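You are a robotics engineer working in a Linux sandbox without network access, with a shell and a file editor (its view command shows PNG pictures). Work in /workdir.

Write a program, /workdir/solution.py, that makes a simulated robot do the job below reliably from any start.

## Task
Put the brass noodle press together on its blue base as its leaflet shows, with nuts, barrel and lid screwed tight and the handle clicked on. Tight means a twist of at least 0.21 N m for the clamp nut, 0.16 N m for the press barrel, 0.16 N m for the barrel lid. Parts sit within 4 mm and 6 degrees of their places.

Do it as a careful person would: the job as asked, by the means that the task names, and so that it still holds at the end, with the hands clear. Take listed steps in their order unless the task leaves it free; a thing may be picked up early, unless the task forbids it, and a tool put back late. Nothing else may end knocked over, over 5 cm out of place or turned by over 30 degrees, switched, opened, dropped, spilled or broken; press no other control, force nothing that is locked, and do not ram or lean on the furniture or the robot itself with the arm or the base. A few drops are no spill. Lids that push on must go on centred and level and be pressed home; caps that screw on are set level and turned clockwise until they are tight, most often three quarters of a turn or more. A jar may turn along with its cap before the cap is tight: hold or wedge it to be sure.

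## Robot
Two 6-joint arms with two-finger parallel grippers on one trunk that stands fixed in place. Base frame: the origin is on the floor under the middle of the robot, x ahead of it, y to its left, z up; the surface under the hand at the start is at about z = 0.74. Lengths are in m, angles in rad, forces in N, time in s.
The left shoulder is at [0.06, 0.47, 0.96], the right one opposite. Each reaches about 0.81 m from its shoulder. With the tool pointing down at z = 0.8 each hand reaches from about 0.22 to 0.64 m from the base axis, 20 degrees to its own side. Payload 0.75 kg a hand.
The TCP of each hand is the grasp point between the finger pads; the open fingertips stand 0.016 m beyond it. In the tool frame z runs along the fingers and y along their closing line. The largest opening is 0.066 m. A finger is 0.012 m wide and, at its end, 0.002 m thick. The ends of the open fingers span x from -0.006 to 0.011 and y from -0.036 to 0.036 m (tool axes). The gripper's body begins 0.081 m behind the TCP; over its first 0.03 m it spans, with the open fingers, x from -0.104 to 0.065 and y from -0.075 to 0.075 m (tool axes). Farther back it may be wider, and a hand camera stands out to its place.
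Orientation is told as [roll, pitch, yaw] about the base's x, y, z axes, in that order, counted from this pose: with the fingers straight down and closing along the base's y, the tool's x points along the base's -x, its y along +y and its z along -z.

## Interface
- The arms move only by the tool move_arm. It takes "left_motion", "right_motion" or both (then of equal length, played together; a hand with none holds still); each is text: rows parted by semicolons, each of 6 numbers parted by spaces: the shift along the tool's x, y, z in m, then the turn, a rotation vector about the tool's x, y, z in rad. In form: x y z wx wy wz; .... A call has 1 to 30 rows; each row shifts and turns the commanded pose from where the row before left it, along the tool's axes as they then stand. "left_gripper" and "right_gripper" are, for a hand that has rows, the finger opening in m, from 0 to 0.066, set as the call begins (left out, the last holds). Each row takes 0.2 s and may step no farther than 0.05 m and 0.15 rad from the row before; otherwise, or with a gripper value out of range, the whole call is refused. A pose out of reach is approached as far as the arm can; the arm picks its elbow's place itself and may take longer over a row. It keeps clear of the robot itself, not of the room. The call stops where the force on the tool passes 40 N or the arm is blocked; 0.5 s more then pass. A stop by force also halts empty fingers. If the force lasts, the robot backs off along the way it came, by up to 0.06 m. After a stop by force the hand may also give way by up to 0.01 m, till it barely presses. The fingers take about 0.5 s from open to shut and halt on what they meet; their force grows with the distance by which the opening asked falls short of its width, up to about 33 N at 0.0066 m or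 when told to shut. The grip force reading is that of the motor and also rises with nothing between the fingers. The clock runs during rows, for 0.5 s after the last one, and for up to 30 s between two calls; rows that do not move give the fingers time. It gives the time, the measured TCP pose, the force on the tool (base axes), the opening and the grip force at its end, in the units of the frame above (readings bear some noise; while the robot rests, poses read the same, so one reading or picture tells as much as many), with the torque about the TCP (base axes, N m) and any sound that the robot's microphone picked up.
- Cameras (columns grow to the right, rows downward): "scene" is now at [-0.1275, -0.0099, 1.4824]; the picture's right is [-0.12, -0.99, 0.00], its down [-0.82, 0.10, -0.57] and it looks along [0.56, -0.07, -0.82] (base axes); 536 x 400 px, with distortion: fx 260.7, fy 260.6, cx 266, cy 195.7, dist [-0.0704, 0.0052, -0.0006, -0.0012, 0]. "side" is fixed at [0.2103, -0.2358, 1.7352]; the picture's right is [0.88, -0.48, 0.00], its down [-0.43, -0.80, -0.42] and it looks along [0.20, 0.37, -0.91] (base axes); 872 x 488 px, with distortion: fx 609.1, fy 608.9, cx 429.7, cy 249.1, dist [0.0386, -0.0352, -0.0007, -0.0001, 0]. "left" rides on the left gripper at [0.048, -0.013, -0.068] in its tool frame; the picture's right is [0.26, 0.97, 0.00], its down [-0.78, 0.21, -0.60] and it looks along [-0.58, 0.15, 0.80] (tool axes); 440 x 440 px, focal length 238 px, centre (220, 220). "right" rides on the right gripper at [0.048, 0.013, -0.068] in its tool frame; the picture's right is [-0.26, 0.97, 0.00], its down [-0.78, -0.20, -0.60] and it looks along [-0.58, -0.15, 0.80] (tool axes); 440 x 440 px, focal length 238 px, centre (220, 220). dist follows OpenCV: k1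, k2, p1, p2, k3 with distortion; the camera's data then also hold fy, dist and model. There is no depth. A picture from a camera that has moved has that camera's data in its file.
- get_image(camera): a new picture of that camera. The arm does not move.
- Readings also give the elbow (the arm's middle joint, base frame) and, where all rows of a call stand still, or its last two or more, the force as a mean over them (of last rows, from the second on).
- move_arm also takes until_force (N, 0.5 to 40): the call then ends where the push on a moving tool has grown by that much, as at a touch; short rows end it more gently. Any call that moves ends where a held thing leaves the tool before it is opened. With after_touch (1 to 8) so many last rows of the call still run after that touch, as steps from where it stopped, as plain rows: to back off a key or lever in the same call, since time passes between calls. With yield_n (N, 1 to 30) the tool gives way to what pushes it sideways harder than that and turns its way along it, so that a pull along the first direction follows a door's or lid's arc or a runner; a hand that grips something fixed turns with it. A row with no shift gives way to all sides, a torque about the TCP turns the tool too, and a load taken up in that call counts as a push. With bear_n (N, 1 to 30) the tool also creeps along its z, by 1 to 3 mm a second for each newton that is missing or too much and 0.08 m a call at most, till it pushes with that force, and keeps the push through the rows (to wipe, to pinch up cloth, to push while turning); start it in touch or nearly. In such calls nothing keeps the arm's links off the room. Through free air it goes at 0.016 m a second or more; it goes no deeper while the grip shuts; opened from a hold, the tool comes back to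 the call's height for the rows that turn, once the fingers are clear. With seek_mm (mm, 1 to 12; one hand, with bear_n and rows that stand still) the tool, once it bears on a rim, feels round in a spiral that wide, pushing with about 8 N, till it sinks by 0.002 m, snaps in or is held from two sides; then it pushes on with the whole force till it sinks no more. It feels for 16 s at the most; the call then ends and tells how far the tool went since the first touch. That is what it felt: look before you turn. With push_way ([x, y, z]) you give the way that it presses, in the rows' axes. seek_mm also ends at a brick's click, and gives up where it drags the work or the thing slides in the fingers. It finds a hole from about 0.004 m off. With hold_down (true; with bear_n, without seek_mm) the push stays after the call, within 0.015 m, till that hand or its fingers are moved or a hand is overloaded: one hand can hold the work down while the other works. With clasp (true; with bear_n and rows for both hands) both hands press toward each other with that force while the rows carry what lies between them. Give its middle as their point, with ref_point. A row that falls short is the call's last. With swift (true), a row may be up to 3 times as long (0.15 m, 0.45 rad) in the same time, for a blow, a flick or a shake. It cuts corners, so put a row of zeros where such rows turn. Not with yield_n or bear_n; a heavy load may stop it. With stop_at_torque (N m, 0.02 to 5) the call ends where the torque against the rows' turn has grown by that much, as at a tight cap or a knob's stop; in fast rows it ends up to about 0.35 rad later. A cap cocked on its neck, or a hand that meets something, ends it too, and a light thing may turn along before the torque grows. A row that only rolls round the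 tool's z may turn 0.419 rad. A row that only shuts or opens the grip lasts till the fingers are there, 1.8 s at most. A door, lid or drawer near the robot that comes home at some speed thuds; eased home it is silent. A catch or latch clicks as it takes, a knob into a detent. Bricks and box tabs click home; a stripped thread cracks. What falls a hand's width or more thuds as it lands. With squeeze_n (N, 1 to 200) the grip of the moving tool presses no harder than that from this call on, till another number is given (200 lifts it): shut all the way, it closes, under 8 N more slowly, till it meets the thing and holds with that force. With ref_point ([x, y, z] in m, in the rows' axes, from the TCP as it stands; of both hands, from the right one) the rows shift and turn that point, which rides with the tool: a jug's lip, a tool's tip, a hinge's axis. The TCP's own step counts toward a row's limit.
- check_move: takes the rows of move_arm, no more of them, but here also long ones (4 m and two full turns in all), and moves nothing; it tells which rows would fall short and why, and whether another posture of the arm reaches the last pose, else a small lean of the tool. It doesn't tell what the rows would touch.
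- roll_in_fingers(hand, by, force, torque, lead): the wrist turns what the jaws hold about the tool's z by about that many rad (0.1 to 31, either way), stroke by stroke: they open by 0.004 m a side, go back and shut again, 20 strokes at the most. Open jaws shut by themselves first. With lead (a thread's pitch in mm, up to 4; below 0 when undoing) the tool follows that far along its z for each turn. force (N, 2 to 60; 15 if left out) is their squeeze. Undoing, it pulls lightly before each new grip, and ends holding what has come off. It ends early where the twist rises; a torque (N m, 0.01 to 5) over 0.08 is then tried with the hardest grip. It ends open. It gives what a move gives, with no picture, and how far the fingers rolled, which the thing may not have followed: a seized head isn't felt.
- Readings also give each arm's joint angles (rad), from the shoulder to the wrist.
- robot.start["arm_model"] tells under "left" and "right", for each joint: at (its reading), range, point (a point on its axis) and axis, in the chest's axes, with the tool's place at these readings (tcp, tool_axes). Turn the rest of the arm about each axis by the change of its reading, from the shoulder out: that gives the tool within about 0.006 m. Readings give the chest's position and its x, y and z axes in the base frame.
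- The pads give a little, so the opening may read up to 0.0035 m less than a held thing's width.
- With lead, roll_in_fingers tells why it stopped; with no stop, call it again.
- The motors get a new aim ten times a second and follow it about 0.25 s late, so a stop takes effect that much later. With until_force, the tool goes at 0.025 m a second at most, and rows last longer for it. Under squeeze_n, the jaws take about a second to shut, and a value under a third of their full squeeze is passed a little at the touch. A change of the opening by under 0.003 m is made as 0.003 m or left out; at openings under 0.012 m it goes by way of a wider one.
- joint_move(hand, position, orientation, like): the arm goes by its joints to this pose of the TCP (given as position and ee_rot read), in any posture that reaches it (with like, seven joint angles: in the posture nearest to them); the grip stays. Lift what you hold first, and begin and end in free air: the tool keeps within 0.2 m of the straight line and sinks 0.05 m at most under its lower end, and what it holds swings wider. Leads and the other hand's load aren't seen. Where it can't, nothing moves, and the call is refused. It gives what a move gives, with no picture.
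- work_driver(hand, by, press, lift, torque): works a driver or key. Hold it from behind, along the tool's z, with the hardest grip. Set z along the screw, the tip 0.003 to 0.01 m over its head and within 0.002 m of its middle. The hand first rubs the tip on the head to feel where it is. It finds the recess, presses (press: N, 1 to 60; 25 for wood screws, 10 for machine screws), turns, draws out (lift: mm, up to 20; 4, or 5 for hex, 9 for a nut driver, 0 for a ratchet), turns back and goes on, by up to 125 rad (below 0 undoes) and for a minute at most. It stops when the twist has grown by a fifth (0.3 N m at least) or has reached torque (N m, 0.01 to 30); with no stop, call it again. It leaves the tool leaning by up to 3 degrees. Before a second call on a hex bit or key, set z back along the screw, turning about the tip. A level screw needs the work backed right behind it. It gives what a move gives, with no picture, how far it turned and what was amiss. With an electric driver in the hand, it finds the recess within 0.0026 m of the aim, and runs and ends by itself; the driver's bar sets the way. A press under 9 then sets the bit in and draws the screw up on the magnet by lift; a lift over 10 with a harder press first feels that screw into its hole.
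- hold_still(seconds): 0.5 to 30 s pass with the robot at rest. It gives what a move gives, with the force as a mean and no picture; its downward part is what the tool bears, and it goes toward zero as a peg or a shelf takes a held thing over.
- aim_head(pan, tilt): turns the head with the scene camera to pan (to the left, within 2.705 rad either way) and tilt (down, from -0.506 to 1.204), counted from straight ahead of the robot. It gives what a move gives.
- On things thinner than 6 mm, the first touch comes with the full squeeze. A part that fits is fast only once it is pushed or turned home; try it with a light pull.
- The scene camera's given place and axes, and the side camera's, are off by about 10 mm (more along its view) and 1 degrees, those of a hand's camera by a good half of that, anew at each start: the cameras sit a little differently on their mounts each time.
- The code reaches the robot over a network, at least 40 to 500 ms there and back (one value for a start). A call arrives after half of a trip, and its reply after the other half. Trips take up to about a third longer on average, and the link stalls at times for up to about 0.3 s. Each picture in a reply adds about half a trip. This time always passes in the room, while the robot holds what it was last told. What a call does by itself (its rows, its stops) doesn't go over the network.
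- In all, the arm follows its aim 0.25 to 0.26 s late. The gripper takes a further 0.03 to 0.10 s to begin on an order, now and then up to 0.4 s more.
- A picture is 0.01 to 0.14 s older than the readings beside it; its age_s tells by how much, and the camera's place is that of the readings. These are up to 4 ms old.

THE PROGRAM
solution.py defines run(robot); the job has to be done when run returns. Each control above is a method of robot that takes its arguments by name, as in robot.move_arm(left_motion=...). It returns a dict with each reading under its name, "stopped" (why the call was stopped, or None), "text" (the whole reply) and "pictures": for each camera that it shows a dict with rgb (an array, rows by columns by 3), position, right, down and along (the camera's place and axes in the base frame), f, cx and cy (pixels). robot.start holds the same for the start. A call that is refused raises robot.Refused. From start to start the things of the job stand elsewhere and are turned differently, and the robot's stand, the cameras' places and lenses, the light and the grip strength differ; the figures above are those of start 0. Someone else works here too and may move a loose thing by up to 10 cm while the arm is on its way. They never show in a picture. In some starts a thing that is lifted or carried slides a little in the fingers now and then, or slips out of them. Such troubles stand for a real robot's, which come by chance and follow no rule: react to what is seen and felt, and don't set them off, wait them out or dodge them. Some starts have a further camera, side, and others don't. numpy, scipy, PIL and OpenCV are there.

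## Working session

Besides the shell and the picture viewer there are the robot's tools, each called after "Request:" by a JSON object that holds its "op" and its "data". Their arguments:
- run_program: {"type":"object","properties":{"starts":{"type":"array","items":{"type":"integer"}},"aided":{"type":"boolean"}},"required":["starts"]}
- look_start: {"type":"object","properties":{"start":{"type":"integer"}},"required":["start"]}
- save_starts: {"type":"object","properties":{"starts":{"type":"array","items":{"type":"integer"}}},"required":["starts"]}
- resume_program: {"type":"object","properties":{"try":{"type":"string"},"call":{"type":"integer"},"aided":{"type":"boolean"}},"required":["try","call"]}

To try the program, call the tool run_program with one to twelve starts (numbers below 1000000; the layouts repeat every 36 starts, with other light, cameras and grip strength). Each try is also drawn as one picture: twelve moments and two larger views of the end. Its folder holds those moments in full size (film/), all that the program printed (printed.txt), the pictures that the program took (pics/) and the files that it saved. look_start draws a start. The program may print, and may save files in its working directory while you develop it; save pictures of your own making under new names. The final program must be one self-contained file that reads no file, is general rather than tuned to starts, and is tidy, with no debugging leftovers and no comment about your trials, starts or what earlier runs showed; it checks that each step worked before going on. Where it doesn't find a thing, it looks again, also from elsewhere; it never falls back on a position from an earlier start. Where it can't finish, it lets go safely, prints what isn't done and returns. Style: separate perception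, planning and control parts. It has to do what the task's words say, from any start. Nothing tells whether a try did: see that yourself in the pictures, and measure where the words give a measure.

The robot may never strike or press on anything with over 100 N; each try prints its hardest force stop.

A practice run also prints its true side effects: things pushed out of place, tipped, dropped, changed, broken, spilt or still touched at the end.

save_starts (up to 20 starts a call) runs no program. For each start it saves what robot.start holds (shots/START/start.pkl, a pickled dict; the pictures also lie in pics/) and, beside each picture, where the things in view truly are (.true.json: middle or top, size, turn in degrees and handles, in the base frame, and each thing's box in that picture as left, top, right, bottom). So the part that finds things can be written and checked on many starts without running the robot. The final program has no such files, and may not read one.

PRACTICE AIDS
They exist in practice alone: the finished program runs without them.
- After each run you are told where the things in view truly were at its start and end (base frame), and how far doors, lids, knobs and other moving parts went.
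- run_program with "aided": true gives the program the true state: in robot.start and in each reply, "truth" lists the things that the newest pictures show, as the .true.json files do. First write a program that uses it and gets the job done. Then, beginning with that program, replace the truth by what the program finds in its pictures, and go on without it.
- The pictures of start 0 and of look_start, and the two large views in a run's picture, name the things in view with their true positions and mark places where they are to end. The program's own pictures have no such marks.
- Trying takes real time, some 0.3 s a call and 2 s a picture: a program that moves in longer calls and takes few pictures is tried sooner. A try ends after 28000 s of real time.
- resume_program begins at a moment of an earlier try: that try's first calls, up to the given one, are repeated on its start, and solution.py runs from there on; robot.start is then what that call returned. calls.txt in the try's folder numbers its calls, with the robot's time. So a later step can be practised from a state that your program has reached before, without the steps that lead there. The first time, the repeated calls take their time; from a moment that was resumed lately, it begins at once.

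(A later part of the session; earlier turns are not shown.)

```bash
cd /workdir && cat src/d_plan.py
```

```text
# ======================================================================================
# Planning: grasps, strokes and paths that are in reach and clear of things
# ======================================================================================

WRIST_REACH = 0.603
SPIN_STEP = 10 * DEG
TILTS = np.arange(-45, 48, 7.5) * DEG
APPROACH = 0.035
EASY = 5.0
BEAM_CORNER, BEAM_ROOM = np.array([0.159, 0.825]), 0.029


class Seat:
    """Where a part belongs on the base, by the heights of its underside in mm.

    It comes to rest at `rests` and is screwed or pressed from there to `home`. On its way down it
    passes `gates`: each a height and the part whose middle it has to meet there. It sinks the
    last `drop` by itself.
    """

    def __init__(self, home, rests, gates, x=0.0, pitch=0.0, drop=0.0):
        self.home, self.rests, self.x, self.pitch, self.drop = np.array([home, rests, x, pitch, drop]) * MM
        self.gates = [(height * MM, guide) for height, guide in gates]


SEATS = {
    "dish": Seat(17, 17, [(21, "base")], drop=2.5),
    "bridge": Seat(85, 85, [(109, "base")]),
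    "nut 1": Seat(95, 104, [(109, "base")], x=-POST_X, pitch=1.25),
    "nut 2": Seat(95, 104, [(109, "base")], x=POST_X, pitch=1.25),
    "die": Seat(95, 95, [(101.7, "bridge")], drop=2),
    "barrel": Seat(97, 101, [(111, "bridge")], pitch=2),
    "plunger": Seat(111, 111, [(192, "barrel")], drop=5),
    "lid": Seat(180, 184, [(237.5, "plunger"), (222, "plunger"), (192, "barrel")], pitch=2),
    "handle": Seat(225, 230.5, [(237.5, "plunger")]),
}


class Grasp:
    """A tool pose in a thing's own frame; `tilt` leans the fingers about their closing line."""

    def __init__(self, width, opening, height, tilt, yaw=0.0, aside=0.0, floor=0.0, cost=0.0):
        R = rot_z(yaw) @ rot_y(-tilt) @ TOOL_DOWN
        tip_depth = -((finger_points(0, 1) - PINCH) @ R[2]).min()
        point = rot_z(yaw) @ (0, aside * MM, max(height * MM, floor * MM + tip_depth + 1.8 * MM))
        self.tool = pose(R, point - R @ PINCH)
        self.width, self.opening, self.cost = width * MM, opening * MM, cost
        self.body = gripper_points(self.opening)

    def as_held(self, thing):
        """This grasp as it has turned out for a thing in the hand."""
        actual = copy.copy(self)
        actual.tool = inverse(thing.local)
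        return actual


@functools.cache
def grasps_for(kind, lying):
    if lying:
        width, opening, heights = {"barrel": (44.4, 66, (48, 36, 60, 72)), "plunger": (10.8, 30, (40, 60))}[kind]
        return [Grasp(width, opening, h, t, floor=-np.inf, cost=abs(h - heights[0]) / 40)
                for h in heights for t in np.r_[-135:-40:9, 45:136:9] * DEG]
    if kind == "dish":
        return [Grasp(2, 22, 14, t, aside=50.7 * s) for t in TILTS for s in (-1, 1)]
    if kind == "bridge":
        return ([Grasp(58, 66, 5, t) for t in TILTS]
                + [Grasp(50.6, 64, 13, t, yaw * DEG, floor=8.5, cost=1.5)
                   for t in TILTS[3:-2] for yaw in (-50, -25, 25, 50)])
    if kind == "handle":
        return [Grasp(28, 46, 17, t, yaw * DEG, cost=abs(yaw) / 50) for t in TILTS for yaw in (0, -25, 25)]
    if kind == "plunger":
        piston_unseen = np.interp(TILTS / DEG, (-30, -15, 30, 45), (1, 0, 0, 3))
        return [Grasp(10.8, 34, 100, t, cost=cost) for t, cost in zip(TILTS, piston_unseen)]
    width, opening, height = {"nut": (29.5, 44, 8.5), "die": (40.8, 55, 12), "barrel": (44.4, 64, 76),
                              "lid": (55.6, 66, 10)}[kind]
    return [Grasp(width, opening, height, t) for t in TILTS]


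def alike_poses(shape, T):
    """The poses in which a thing looks as it does at T, clockwise."""
    if not is_upright(T):
        level = np.arctan2(-T[2, 1], -T[2, 0])
        return [spun(T, level + side + roll * DEG) for side in (0, np.pi) for roll in (0, -15, 15, -30, 30, -42, 42)]
    return [spun(T, -a) for a in np.arange(0, 2 * np.pi - 1e-6, shape.period or SPIN_STEP)]


class Stance:
    """A tool pose with its joints, how awkward it is, and how far it can turn a thing clockwise."""

    def __init__(self, tool=None, joints=None, cost=np.inf):
        self.tool, self.joints, self.cost, self.stroke = tool, joints, cost, 0.0


class Place:
    """A pose of a thing that is approached from `rise` above, with the best stance for each way to hold it."""

    def __init__(self, planner, thing, T, rise=APPROACH, seat=None):
        self.planner, self.thing, self.T, self.rise, self.seat = planner, thing, T, rise, seat
        self.obstacles, self.itself = planner.obstacles(thing), [(thing.shape, inverse(T))]
        self.stance = functools.cache(self._best_stance)

    def _best_stance(self, hand, grasp):
        ring = [self.planner.stance(hand, T @ grasp.tool, grasp.body, self) for T in alike_poses(self.thing.shape, self.T)]
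        if self.seat and self.seat.pitch:
            for first, stance in enumerate(ring):
                for a, b in itertools.pairwise(ring[first:] + ring[:first]):
                    if max(a.cost, b.cost) == np.inf or np.abs(a.joints - b.joints).max() > 0.6:
                        break
                    stance.stroke += SPIN_STEP
            for stance in ring:
                stance.cost = stance.cost / 2 + (150 * DEG / (stance.stroke + 25 * DEG)) ** 2
        return min(ring, key=lambda s: s.cost)


class Move:
    """One hand takes a thing at `start` with a grasp, and brings it to `goal`."""

    def __init__(self, cost, hand=None, grasp=None, start=None, goal=None):
        self.cost, self.hand, self.grasp, self.start, self.goal = cost, hand, grasp, start, goal


class Planner:
    def __init__(self, world):
        self.world = world
        self.imagined, self.failed = {}, []

    @contextlib.contextmanager
    def imagining(self, poses):
        """Plans as if things stood at these poses, or were gone where the pose is None."""
        before, self.imagined = self.imagined, self.imagined | poses
        try:
            yield
        finally:
            self.imagined = before

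    def obstacles(self, skip=None):
        poses = {t: self.imagined.get(t, t.pose()) for t in self.world.known() if t is not skip}
        return [(t.shape, inverse(T)) for t, T in poses.items() if T is not None]

    @staticmethod
    def gap(points, room, obstacles):
        least = np.inf
        for shape, back in obstacles:
            local = apply(back, points)
            near = (np.hypot(local[:, 0], local[:, 1]) < shape.radius + 0.06) & (local[:, 2] < shape.height + 0.06)
            if near.any():
                least = min(least, (shape.distance(local[near]) - room[near]).min())
        return least

    def clearance(self, hand, joints, body, obstacles):
        """The least gap from the forearm and a `body` of points in tool axes to things, the table and the robot's beam."""
        elbow, wrist, tool = arm_links(hand.name, joints)
        beam = np.linalg.norm(np.maximum(apply(tool, body[0])[:, ::2] - BEAM_CORNER, 0), axis=1).min() - BEAM_ROOM
        points = np.vstack([apply(hand.true_pose(joints), body[0]), np.linspace(wrist, elbow, 8)])
        room = np.r_[body[1], np.full(8, 0.035)]
        return min(beam, (points[:, 2] - TABLE - room).min(), self.gap(points, room, obstacles))

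    @staticmethod
    def strain(hand, joints):
        """How near a posture is to the ends of the arm's reach and of its joints."""
        slack = WRIST_REACH - norm(arm_links(hand.name, joints)[1] - SHOULDER[hand.name])
        if slack < 0.005 or joints[2] > 2.55 or not within_limits(joints, 0.07):
            return np.inf
        return (max(0, 0.03 - slack) / 0.018) ** 2 + (max(0, 0.65 - joints[4]) / 0.25) ** 2 + 0.1 * joints[3] ** 2

    def stance(self, hand, tool, body, place):
        """Rates a tool pose at a place."""
        if norm(tool[:3, 3] - HAND_LENGTH * tool[:3, 2] - SHOULDER[hand.name]) > WRIST_REACH + 0.015:
            return Stance()
        low = hand.joints_to_reach(tool, rounds=1)
        if self.strain(hand, low) == np.inf:
            return Stance()
        high = hand.joints_to_reach(withdrawn(tool, place.rise), rounds=1)
        cost = max(self.strain(hand, low), self.strain(hand, high))
        if cost == np.inf or np.abs(high - low).max() > 0.6 + 6 * place.rise:
            return Stance()
        if min(self.clearance(hand, q, body, place.obstacles + place.itself) for q in (low, high)) <= 0:
            return Stance()
        gap = min(self.gap(apply(withdrawn(tool, by), body[0]), body[1], place.obstacles + place.itself)
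                  for by in (0, place.rise / 2))
        cost += (angle_between(tool[:3, 2], -UP) / (32 * DEG)) ** 2 + 1.5 * max(0, 1 - gap / 0.006) ** 2 + 0.02 * low[5] ** 2
        for other, T in self.failed:
            off = twist_between(T, tool)
            cost += 1.5 * (other is hand) * max(0, 1 - norm(off[:3]) / (40 * DEG) - norm(off[3:]) / 0.08)
        return Stance(tool, low, cost)

    def viewpoint(self, hand, point, turn):
        """Joint angles from which a hand's camera sees a point well clear of the fingers, or None."""
        bearing = heading(point - SHOULDER[hand.name])
        body, obstacles = gripper_points(OPEN), self.obstacles()
        for lean, back in sorted(itertools.product(range(6), range(4)), key=sum):
            R = rot_z(bearing) @ rot_y(-10 * DEG * lean) @ rot_z(MIRROR[hand.name] * turn) @ TOOL_DOWN
            joints = hand.joints_to_reach(pose(R, point - R @ (-0.02, 0, 0.22 + 0.04 * back)))
            if self.strain(hand, joints) < EASY and self.clearance(hand, joints, body, obstacles) > 0.025:
                return joints
        return None

    def seat_pose(self, name, height):
        return self.world["base"].pose() @ pose(p=(SEATS[name].x, 0, height))

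    def centred_pose(self, name, height, guide=None):
        """A part's pose at a height over its seat, centred on a guide: that of its last gate if none is given."""
        T, guide = self.seat_pose(name, height), self.world[guide or SEATS[name].gates[-1][1]]
        if guide.name != "base":
            T[:2, 3] = apply(guide.pose(), (0, 0, guide.shape.height))[:2]
        return T

    def seated_poses(self, name):
        """The poses in which a part may be found on its seat: first the upright ones, then those that lean."""
        seat = SEATS[name]
        heights = np.linspace(seat.rests, seat.home, 1 + int((seat.rests - seat.home) / (1.7 * MM)))
        leans = [pose(rot(rot_z(way)[0] * angle), UP * angle * 0.01)
                 for angle in (5 * DEG, 10 * DEG) for way in np.arange(8) * np.pi / 4]
        return ([self.centred_pose(name, height) for height in heights],
                [self.centred_pose(name, seat.rests) @ lean for lean in leans])

    def seat_place(self, part):
        seat = SEATS[part.name]
        return Place(self, part, self.seat_pose(part.name, seat.rests), seat.gates[0][0] - seat.rests + 0.008, seat)

    def transfer(self, thing, start, goal, bound=np.inf):
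        """The cheapest move of a thing between two places, if it costs less than `bound`."""
        best = Move(bound)
        for hand in self.world.hands.values():
            for grasp in grasps_for(thing.kind, not (is_upright(start.T) and is_upright(goal.T))):
                cost = grasp.cost + start.stance(hand, grasp).cost
                if cost < best.cost:
                    cost += goal.stance(hand, grasp).cost
                    if cost < best.cost:
                        best = Move(cost, hand, grasp, start, goal)
        return best if best.hand else Move(np.inf)

    def room_at(self, thing, T, obstacles):
        """The room round a thing that is put on the table at T; none if it comes near the table's edge."""
        points = thing.shape.outline(T)[::3]
        if any(cv2.pointPolygonTest(self.world.table, (float(x), float(y)), True) < 0.015 for x, y, _ in points):
            return 0.0
        points = np.vstack([points, apply(T, thing.shape.filling)])
        return min(self.gap(points, np.zeros(len(points)), obstacles), 0.05)

    def free_spots(self, thing, near, rests, count=30):
        """Poses on the table, spread apart, where a thing can rest as in one of `rests`; near and roomy ones first."""
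        rated, spots, obstacles = [], [], self.obstacles(thing)
        for x, y in itertools.product(near[0] + np.arange(-0.24, 0.25, 0.015), near[1] + np.arange(-0.3, 0.31, 0.015)):
            for rest in rests:
                T = shifted(rest, np.r_[np.array([x, y]) - thing.shape.middle(rest)[:2], TABLE])
                room = self.room_at(thing, T, obstacles)
                if room > 0.012:
                    rated.append((norm((x, y) - near[:2]) - 3 * room, T))
        for _, T in sorted(rated, key=lambda r: r[0]):
            if all(norm((T - other)[:3, 3]) > 0.035 or norm((T - other)[:3, :3]) > 0.1 for other in spots):
                spots.append(T)
                if len(spots) == count * len(rests):
                    break
        return spots

    @staticmethod
    def rest_like(thing, T):
        """How a thing rests on the table if it is put down much as it is turned at T."""
        return pose(levelled(T)[:3, :3]) if is_upright(T) else pose(rot_z(heading(T[:3, 2]))) @ LYING[thing.kind]

    def _first_move(self, part, stop_cost):
        """The first move on the cheapest way to a part's seat, with up to two stops on the table."""
        here, seat = Place(self, part, part.pose()), self.seat_place(part)
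        lying = not is_upright(here.T)
        best = Move(np.inf) if lying else self.transfer(part, here, seat)
        total, enough = best.cost, stop_cost + EASY + (stop_cost + EASY) * lying
        if total < enough or not self._can_take(part, here, np.inf):
            return best
        midway = np.array([0.5 * here.T[0, 3] + 0.15, 0.4 * (here.T[1, 3] + seat.T[1, 3])])
        yaws = [heading(midway - s[:2]) for s in SHOULDER.values()] + [heading(here.T[:3, 0])]
        for T in self.free_spots(part, midway, [pose(rot_z(yaw)) for yaw in (yaws if part.shape.period else [0.0])]):
            standing = Place(self, part, T)
            rest = stop_cost + self.transfer(part, standing, seat, total - stop_cost).cost
            if rest < total:
                first = self.transfer(part, here, standing, total - rest)
                ways = [(first.cost + rest, first)]
                for laid in self._laid_towards_shoulders(part, T) if lying else []:
                    first = self.transfer(part, here, laid, total - rest - stop_cost)
                    if first.hand:
                        second = self.transfer(part, laid, standing, total - rest - stop_cost - first.cost)
                        ways.append((first.cost + stop_cost + second.cost + rest, first))
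                total, best = min(ways + [(total, best)], key=lambda way: way[0])
            if total < enough:
                break
        return best

    def _laid_towards_shoulders(self, part, spot):
        for shoulder in SHOULDER.values():
            T = pose(rot_z(heading(shoulder - spot[:3, 3]))) @ LYING[part.kind]
            T = shifted(T, spot[:3, 3] - part.shape.middle(T) * (1, 1, 0))
            if self.room_at(part, T, self.obstacles(part)) > 0.012:
                yield Place(self, part, T)

    def _can_take(self, part, place, bound):
        return any(place.stance(hand, grasp).cost < bound
                   for grasp in grasps_for(part.kind, not is_upright(place.T)) for hand in self.world.hands.values())

    def _stays_in_reach(self, part, T):
        """Whether a part at T can be taken once the press is built up as far as it will be by then."""
        earlier = itertools.takewhile(lambda name: name != part.name, SEATS)
        with self.imagining({self.world[name]: self.seat_pose(name, SEATS[name].home) for name in earlier}):
            return self._can_take(part, Place(self, part, T), 1.5 * EASY)

    def _moves_aside(self, part):
        here = Place(self, part, part.pose())
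        if self._can_take(part, here, np.inf):
            for T in self.free_spots(part, part.place - (0.08, 0, 0), [self.rest_like(part, here.T)], 50):
                move = self.transfer(part, here, Place(self, part, T), 2 * EASY)
                if move.hand and self._stays_in_reach(part, T):
                    yield move

    def next_move(self, part, stop_cost):
        """The next move towards seating a part; it shifts another part if that is in the way or will be shut in."""
        later = [self.world[name] for name in list(SEATS)[list(SEATS).index(part.name) + 1:]]
        later = [t for t in later if t.known and t.parent is None]
        for other in later:
            if not self._stays_in_reach(other, other.pose()):
                for move in self._moves_aside(other):
                    return move
        move = self._first_move(part, stop_cost)
        if move.hand:
            return move
        for other in sorted(later, key=lambda t: min(norm(t.place - part.place), norm(t.place[:2] - (0.35, 0))))[:4]:
            with self.imagining({other: None}):
                helps = self._first_move(part, 4 * EASY).hand
            for move in itertools.islice(self._moves_aside(other), 12) if helps else []:
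                with self.imagining({other: move.goal.T}):
                    if self._first_move(part, 4 * EASY).hand:
                        return move
        raise Trouble("no hand can bring the %s to its seat" % part.name)

    def way_down(self, thing, hand, grasp):
        """A free place on the table where a hand can leave the thing that it holds."""
        T = thing.pose()

        def cost(place):
            return (place.stance(hand, grasp).cost + 4 * norm((place.T - T)[:2, 3])
                    - 30 * self.room_at(thing, place.T, place.obstacles))

        spots = self.free_spots(thing, T[:3, 3], [self.rest_like(thing, T)], 60)
        best = min((Place(self, thing, spot) for spot in spots), key=cost, default=None)
        if best is None or cost(best) == np.inf:
            raise Trouble("there is no room to put down the %s" % thing.name)
        return best

    def hold_in_place(self, part):
        """The best way to take hold of a part on its seat, all the way home."""
        seat = SEATS[part.name]
        place = Place(self, part, self.seat_pose(part.name, seat.home), seat.rests - seat.home + 0.012, seat)
        moves = [Move(grasp.cost + place.stance(hand, grasp).cost, hand, grasp, place)
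                 for hand in self.world.hands.values() for grasp in grasps_for(part.kind, False)]
        best = min(moves, key=lambda move: move.cost)
        if best.cost == np.inf:
            raise Trouble("no hand can get at the %s" % part.name)
        return best

    @staticmethod
    def joint_path(waypoints):
        path = []
        for a, b in zip(waypoints, waypoints[1:]):
            count = int(np.abs((b - a) * (4.5, 4, 3, 1.1, 1.4, 1)).max() / 0.14) + 1
            path += list(np.linspace(a, b, count + 1)[1:]) + [b]
        return path[:-1]

    def route(self, hand, goal, body, obstacles, lowest, room=0.02):
        """Joint angles from the present posture to `goal`, as low as keeps clear of things, but over `lowest`."""
        ends = [hand.joints, goal]
        tools = [forward(hand.name, q) for q in ends]
        gaps = [self.clearance(hand, q, body, obstacles) for q in ends]
        best, lowest = (-np.inf, None), max(lowest, min(T[2, 3] for T in tools))
        for height, inward in ((h, i) for i in (0, 0.1, 0.2) for h in np.arange(lowest, lowest + 0.43, 0.035) if h < TABLE + 0.45):
            vias = []
            for q, T in zip(ends, tools):
                if height > T[2, 3] or inward:
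                    vias.append(self.displaced(hand, q, UP * max(0, height - T[2, 3])))
            if inward:
                vias[1:1] = [self.displaced(hand, q, rot_z(MIRROR[hand.name] * q[0]) @ (-inward, 0, 0)) for q in vias]
            path = self.joint_path([ends[0]] + vias + [goal])
            spare = np.inf
            for q in path:
                tip = forward(hand.name, q)[:3, 3]
                needed = min([room] + [g - 0.001 + 0.15 * norm(tip - T[:3, 3]) for g, T in zip(gaps, tools)])
                spare = min(spare, self.clearance(hand, q, body, obstacles) - max(needed, min(0, *gaps)))
                if spare < best[0]:
                    break
            if spare >= 0:
                return path
            best = max(best, (spare, path), key=lambda b: b[0])
        if best[0] < -0.5 * room:
            raise Trouble("no clear way for the %s hand" % hand.name)
        return best[1]

    @staticmethod
    def displaced(hand, joints, by):
        """Joint angles that shift the tool, as nearly as the arm can."""
        q = joints_for(hand.name, shifted(forward(hand.name, joints), by))
        if q[2] < 0.55:
            q[1] -= (0.55 - q[2]) / 2
            q[2] = 0.55
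        if np.abs(q - joints)[3:].max() > 1.0:
            q[3:] = joints[3:]
        return np.clip(q, JOINT_LOW + 0.05, JOINT_HIGH - 0.05)
```

```bash
cd /workdir && cat src/e_control.py src/g_job.py
```

```text
# ======================================================================================
# Control: the robot's calls, and arms that make up for sag and friction
# ======================================================================================

JOINT_STIFFNESS = np.array([43.0, 265.0, 227.0, 10.4, 37.0, 10.4])
SAG_PER_LEVER = 0.045


def friction(q):
    """How far each joint's command must lead it before it moves."""
    shoulder, elbow = np.abs(gravity_levers(q))
    return np.array([0.0045, 0.002 + 0.024 * shoulder, 0.003 + 0.018 * elbow, 0.002, 0.002, 0.006])


def rows_text(rows):
    return "; ".join(" ".join("%.5f" % v for v in row) for row in rows)


class Link:
    """Calls the robot and keeps the hand models' readings up to date."""

    def __init__(self, robot, world):
        self.robot, self.world, self.reply = robot, world, robot.start
        self.sounds = ""

    def call(self, name, **arguments):
        try:
            self.reply = getattr(self.robot, name)(**arguments)
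        except self.robot.Refused as refusal:
            raise Trouble("%s was refused: %s" % (name, refusal))
        self.sounds += str(self.reply.get("heard", ""))
        for hand, model in self.world.hands.items():
            model.joints = joints_for(hand, read_pose(self.reply, hand))
            model.opening = self.reply[hand + "_width"]
        return self.reply

    def stopped_by(self, words):
        return words in (self.reply["stopped"] or "")

    def picture(self, camera):
        return self.robot.get_image(camera=camera)["pictures"][camera]


class Arm:
    """Moves one hand to true poses. `command` follows the robot's own aim, as joint angles."""

    def __init__(self, name, link):
        self.name, self.link, self.model = name, link, link.world.hands[name]
        self.bias = np.zeros(6)
        self.forget_command()

    @property
    def joints(self):
        return self.model.joints

    @property
    def opening(self):
        return self.model.opening

    def pose(self):
        return self.model.pose()

    def _rest(self, q):
        """The command under which the arm would hang at q with no friction at work."""
        aim = q + self.bias
        aim[1:3] -= SAG_PER_LEVER * np.array(gravity_levers(q))
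        return aim

    def forget_command(self):
        self.bias = np.zeros(6)
        self.command = self._rest(self.joints)

    def send(self, commands, grip=None, **options):
        """Plays joint commands as rows; returns False if the robot ended them early."""
        if grip is not None:
            options[self.name + "_gripper"] = float(np.clip(grip, 0, OPEN))
        rows, aims = [], []
        at = forward(self.name, self.command)
        for q in commands:
            goal = forward(self.name, q)
            twist = twist_between(at, goal)
            count = int(max(norm(twist[:3]) / 0.145, norm(twist[3:]) / 0.048)) + 1
            for _ in range(count):
                rows.append(np.r_[twist[3:] @ at[:3, :3], twist[:3] @ at[:3, :3]] / count)
                at = nudged(at, twist / count)
                aims.append(at)
        for first in range(0, len(rows), 30):
            reply = self.link.call("move_arm", **{self.name + "_motion": rows_text(rows[first:first + 30])}, **options)
            self.command = joints_for(self.name, aims[:first + 30][-1])
            if reply["stopped"] or "out of reach" in reply["text"]:
                self.forget_command()
                return False
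        return True

    def follow(self, path, free=True, **options):
        """Takes the joints along a path, leading each by its friction; learns the sag if the way is free."""
        before = last = self.joints
        lead, commands = np.zeros(6), []
        for q in path:
            lead = np.clip(0.5 * lead + (q - last) / 0.0012, -1, 1)
            commands.append(self._rest(q) + lead * friction(q))
            last = q
        if not self.send(commands, **options):
            return False
        if free and not self.bears():
            slack, band = self.command - self._rest(self.joints), friction(last)
            moved = (np.abs(self.joints - before) > 0.002) & (np.abs(lead) > 0.99)
            self.bias += np.where(moved, 0.65 * (slack - lead * band), slack - np.clip(slack, -band, band))
        return True

    def move(self, T, step=0.03, **options):
        path = straight_path(self.name, self.joints, self.model.joints_to_reach(T), step)
        return self.follow(path, **options)

    def settle(self, T, within=0.5 * MM, point=(0, 0, TIP), tries=5):
        """Corrects until a point of the tool is at its place; returns the miss."""
        for attempt in range(tries + 1):
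            now = self.pose()
            miss = (apply(now, point) - apply(T, point)) * (1, 1, 0.5)
            miss = max(norm(miss), 0.07 * norm(twist_between(now, T)[:3]))
            if miss < within or attempt == tries or self.bears():
                return miss
            self.follow([self.model.joints_to_reach(T)])

    def bears(self):
        """Whether the tool presses down harder than friction can account for."""
        return self.link.reply[self.name + "_contact_force"][2] > 9

    def load_offset(self, force):
        """How far the command must lead the joints for the tool to push with this force."""
        here = forward(self.name, self.joints)[:3, 3]
        levers = np.array([forward(self.name, self.joints + d)[:3, 3] - here for d in np.eye(6) * 1e-4]) / 1e-4
        return levers @ force / JOINT_STIFFNESS

    def relax(self):
        """Stops pushing on whatever the tool touches."""
        self.send([self._rest(self.joints)])

    def push(self, tools, force, **options):
        """Follows tool poses in touch with something, pushing down with about `force`."""
        offset = self.load_offset(-UP * force)
        return self.follow([self.model.joints_to_reach(T) + offset for T in tools], free=False, **options)

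    def grip(self, opening):
        self.send([self.command] * 3, grip=opening)
        return self.opening

    def twist(self):
        """The torque with which the tool turns clockwise about the upright."""
        return self.link.reply[self.name + "_torque"][2]

    def look(self):
        return self.link.world.view_from(self.model, self.link.picture(self.name))


# ======================================================================================
# The job
# ======================================================================================

SURVEY = {
    "left": [((0, 0), (0, 1.0, -1.0)), ((-0.13, 0.18), (-0.8, 0.6)), ((0.06, 0.2), (-0.9,))],
    "right": [((0, 0), (0, 1.0, -1.0)), ((0.1, -0.26), (-0.9, 0.5)), ((-0.15, -0.15), (0.8, -0.9)), ((-0.08, -0.38), (0,))],
}
SURVEY_BOX = np.array([(-0.35, -0.62), (0.35, 0.42)])
TRIES_PER_PART = 12


class Job:
    def __init__(self, robot):
        self.world = World(robot.start, PARTS + BYSTANDERS)
        self.link, self.finder, self.planner = Link(robot, self.world), Finder(self.world), Planner(self.world)
        self.fitter = Fitter(self.link, self.finder, self.planner)
        self.base, self.done = self.world["base"], []

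    def spot_base(self):
        for arm in self.fitter.arms.values():
            self.fitter.park(arm)
        for pan, tilt in ((0, 0.85), (0.3, 0.75), (-0.3, 1.0)):
            self.link.call("aim_head", pan=pan, tilt=tilt)
            T = blue_plate(View(self.link.picture("scene")))
            if T is not None:
                self.world.put(self.base, T, on_table_spread(0.015, 3 * DEG))
                return
        raise Trouble("the blue base is not to be seen")

    def go_and_look(self, hand, point, turns, height=0.0):
        """Takes a hand to each of some viewpoints over a point, and yields its arm there."""
        for turn in turns:
            joints = self.planner.viewpoint(hand, np.r_[point[:2], TABLE + height], turn)
            if joints is not None:
                arm = self.fitter.use(hand)
                self.fitter.travel(arm, joints, OPEN)
                yield arm

    def survey(self):
        """Sets both hands' cameras right on the base, and finds what lies round it."""
        self.spot_base()
        views = []
        for name, ((_, turns), *others) in SURVEY.items():
            hand, aligned = self.world.hands[name], 0
            pictures = [self.link.picture(name) for _ in self.go_and_look(hand, self.base.place, turns[::-1])]
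            if not pictures or self.world.calibrate_mount(hand, pictures) < 0.6:
                raise Trouble("the %s camera does not find its fingers" % name)
            for arm in self.go_and_look(hand, self.base.place, turns):
                view = arm.look()
                if self.finder.align(view, self.base, *((0.015, 3 * DEG) if aligned else (0.055, 9 * DEG))):
                    views, aligned = views + [view], aligned + 1
            if aligned < 2:
                raise Trouble("the %s camera does not find the base" % name)
            for offset, turns in others:
                views += [self.fitter.look(arm) for arm in self.go_and_look(hand, self.base.place[:2] + offset, turns)]
        middle = self.base.place[:2]
        self.finder.find([self.world["leaflet"]], views, middle + (0.12, -0.3), middle + (0.45, 0.3), 0.3)
        self.finder.find_on_table([self.world[n] for n in PARTS + ("stand",)], views, *middle + SURVEY_BOX)
        self.finder.outline_table(views, *middle + SURVEY_BOX)

    def missing(self):
        return [t for t in map(self.world.things.get, PARTS) if not t.known or t.missed]

    def nearer_hand(self, point):
        return min(self.world.hands.values(), key=lambda h: norm(SHOULDER[h.name][:2] - point[:2]))

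    def views_round(self, point, turns):
        return [self.fitter.look(arm) for arm in self.go_and_look(self.nearer_hand(point), point, turns)]

    def review_press(self):
        """Takes fresh looks at the press, which a hand may have pushed."""
        self.world.loosen(self.base, on_table_spread(3 * MM, 2 * DEG))
        for arm in self.go_and_look(self.nearer_hand(self.base.place), self.base.place, (-0.7, 0.7), 0.05):
            view = arm.look()
            self.finder.align(view, self.base, 8 * MM, 3 * DEG)
            self.finder.follow(view)

    def find_missing(self):
        """Looks for lost parts: round where they were, then on the press, then all over the table."""
        for shift in (0, -0.08):
            if self.base.missed:
                self.finder.find_press(self.views_round(self.base.place + (shift, 0, 0), (0, 1.1, -1.1)))
        if self.base.missed:
            raise Trouble("the base is not to be found")
        for part in self.missing():
            if part.known and part.missed:
                last, part.local = part.place, None
                views, box = self.views_round(last, (0, 1.1, -1.1)), last[:2] + [[-0.17], [0.17]]
                self.finder.find_on_table([part], views, *box)
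                if not part.known and norm((last - self.base.place)[:2]) < 0.2:
                    self.find_on_press(part, views, box)
        middle = self.base.place[:2]
        for offset in ((0.12, -0.3), (-0.12, -0.3), (-0.17, -0.05), (0.15, 0), (0.1, 0.22), (-0.14, 0.22)):
            unknown = [t for t in self.missing() if not t.known]
            if unknown:
                views = self.views_round(middle + offset, (0.6, -0.6))
                self.finder.find_on_table(unknown, views, *middle + offset + [[-0.2], [0.2]])
        for part in self.missing():
            raise Trouble("the %s is not to be found" % part.name)

    def find_on_press(self, part, views, box):
        if self.finder.find_seated(views, part, *self.planner.seated_poses(part.name)):
            return self.fitter.check_seat(views, part)
        part.local = None
        for level in (0.015, 0.0195, 0.094):
            self.finder.find([part], views, *box, 0.5, level)

    def seat(self, part):
        """Brings a part onto its seat, by way of the table where one grasp will not do."""
        fitter, seat = self.fitter, SEATS[part.name]
        for stops in range(8):
            self.find_missing()
            if fitter.is_seated(part):
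                return
            move = self.planner.next_move(part, 2.5 + 1.5 * stops)
            arm = fitter.pick(move)
            if not move.goal.seat:
                fitter.put_down(arm, move.goal)
                continue
            stance = fitter.insert(arm, move.goal)
            if seat.pitch:
                fitter.start_thread(arm, part, stance.stroke)
            else:
                if seat.home < seat.rests:
                    fitter.click_home(arm, part)
                fitter.let_go(arm)
            fitter.inspect(arm, part)
        raise Trouble("the %s does not get to its seat" % part.name)

    def fit(self, part):
        fitter, seat = self.fitter, SEATS[part.name]
        self.seat(part)
        if seat.pitch:
            fitter.screw_home(part)
        elif fitter.height_of(part) > seat.home + 2.5 * MM:
            move = self.planner.hold_in_place(part)
            arm = fitter.approach(move, move.start.rise)
            fitter.take_hold(arm, part, part.pose() @ move.grasp.tool)
            fitter.click_home(arm, part)
            fitter.let_go(arm)
            fitter.inspect(arm, part)
            if fitter.height_of(part) > seat.home + 2.5 * MM:
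                raise Trouble("the %s does not click home" % part.name)
        fitter.pin(part, seat.home)
        self.done.append(part.name)

    def persist(self, step, tries):
        """Does a step, and after a trouble gets the hands clear and begins it again."""
        at_press = False
        for attempt in range(tries):
            try:
                if at_press:
                    self.review_press()
                return step()
            except Trouble as trouble:
                if attempt == tries - 1:
                    raise
                print("Once more, since %s." % trouble)
                at_press = self.base.known and any(
                    norm((arm.pose()[:3, 3] - self.base.place)[:2]) < 0.1 for arm in self.fitter.arms.values())
                self.clear_hands()

    def clear_hands(self):
        for attempt in range(6):
            with contextlib.suppress(Trouble):
                return self.fitter.recover(last_resort=attempt > 3)

    def run(self):
        try:
            self.persist(self.survey, 3)
            for name in SEATS:
                self.persist(functools.partial(self.fit, self.world[name]), TRIES_PER_PART)
            print("The press is put together.")
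        except Trouble as trouble:
            print("Given up, since %s. Not done: %s." % (trouble, ", ".join(n for n in SEATS if n not in self.done)))
            self.clear_hands()
        for arm in self.fitter.arms.values():
            with contextlib.suppress(Trouble):
                self.fitter.park(arm)


def run(robot):
    Job(robot).run()
```

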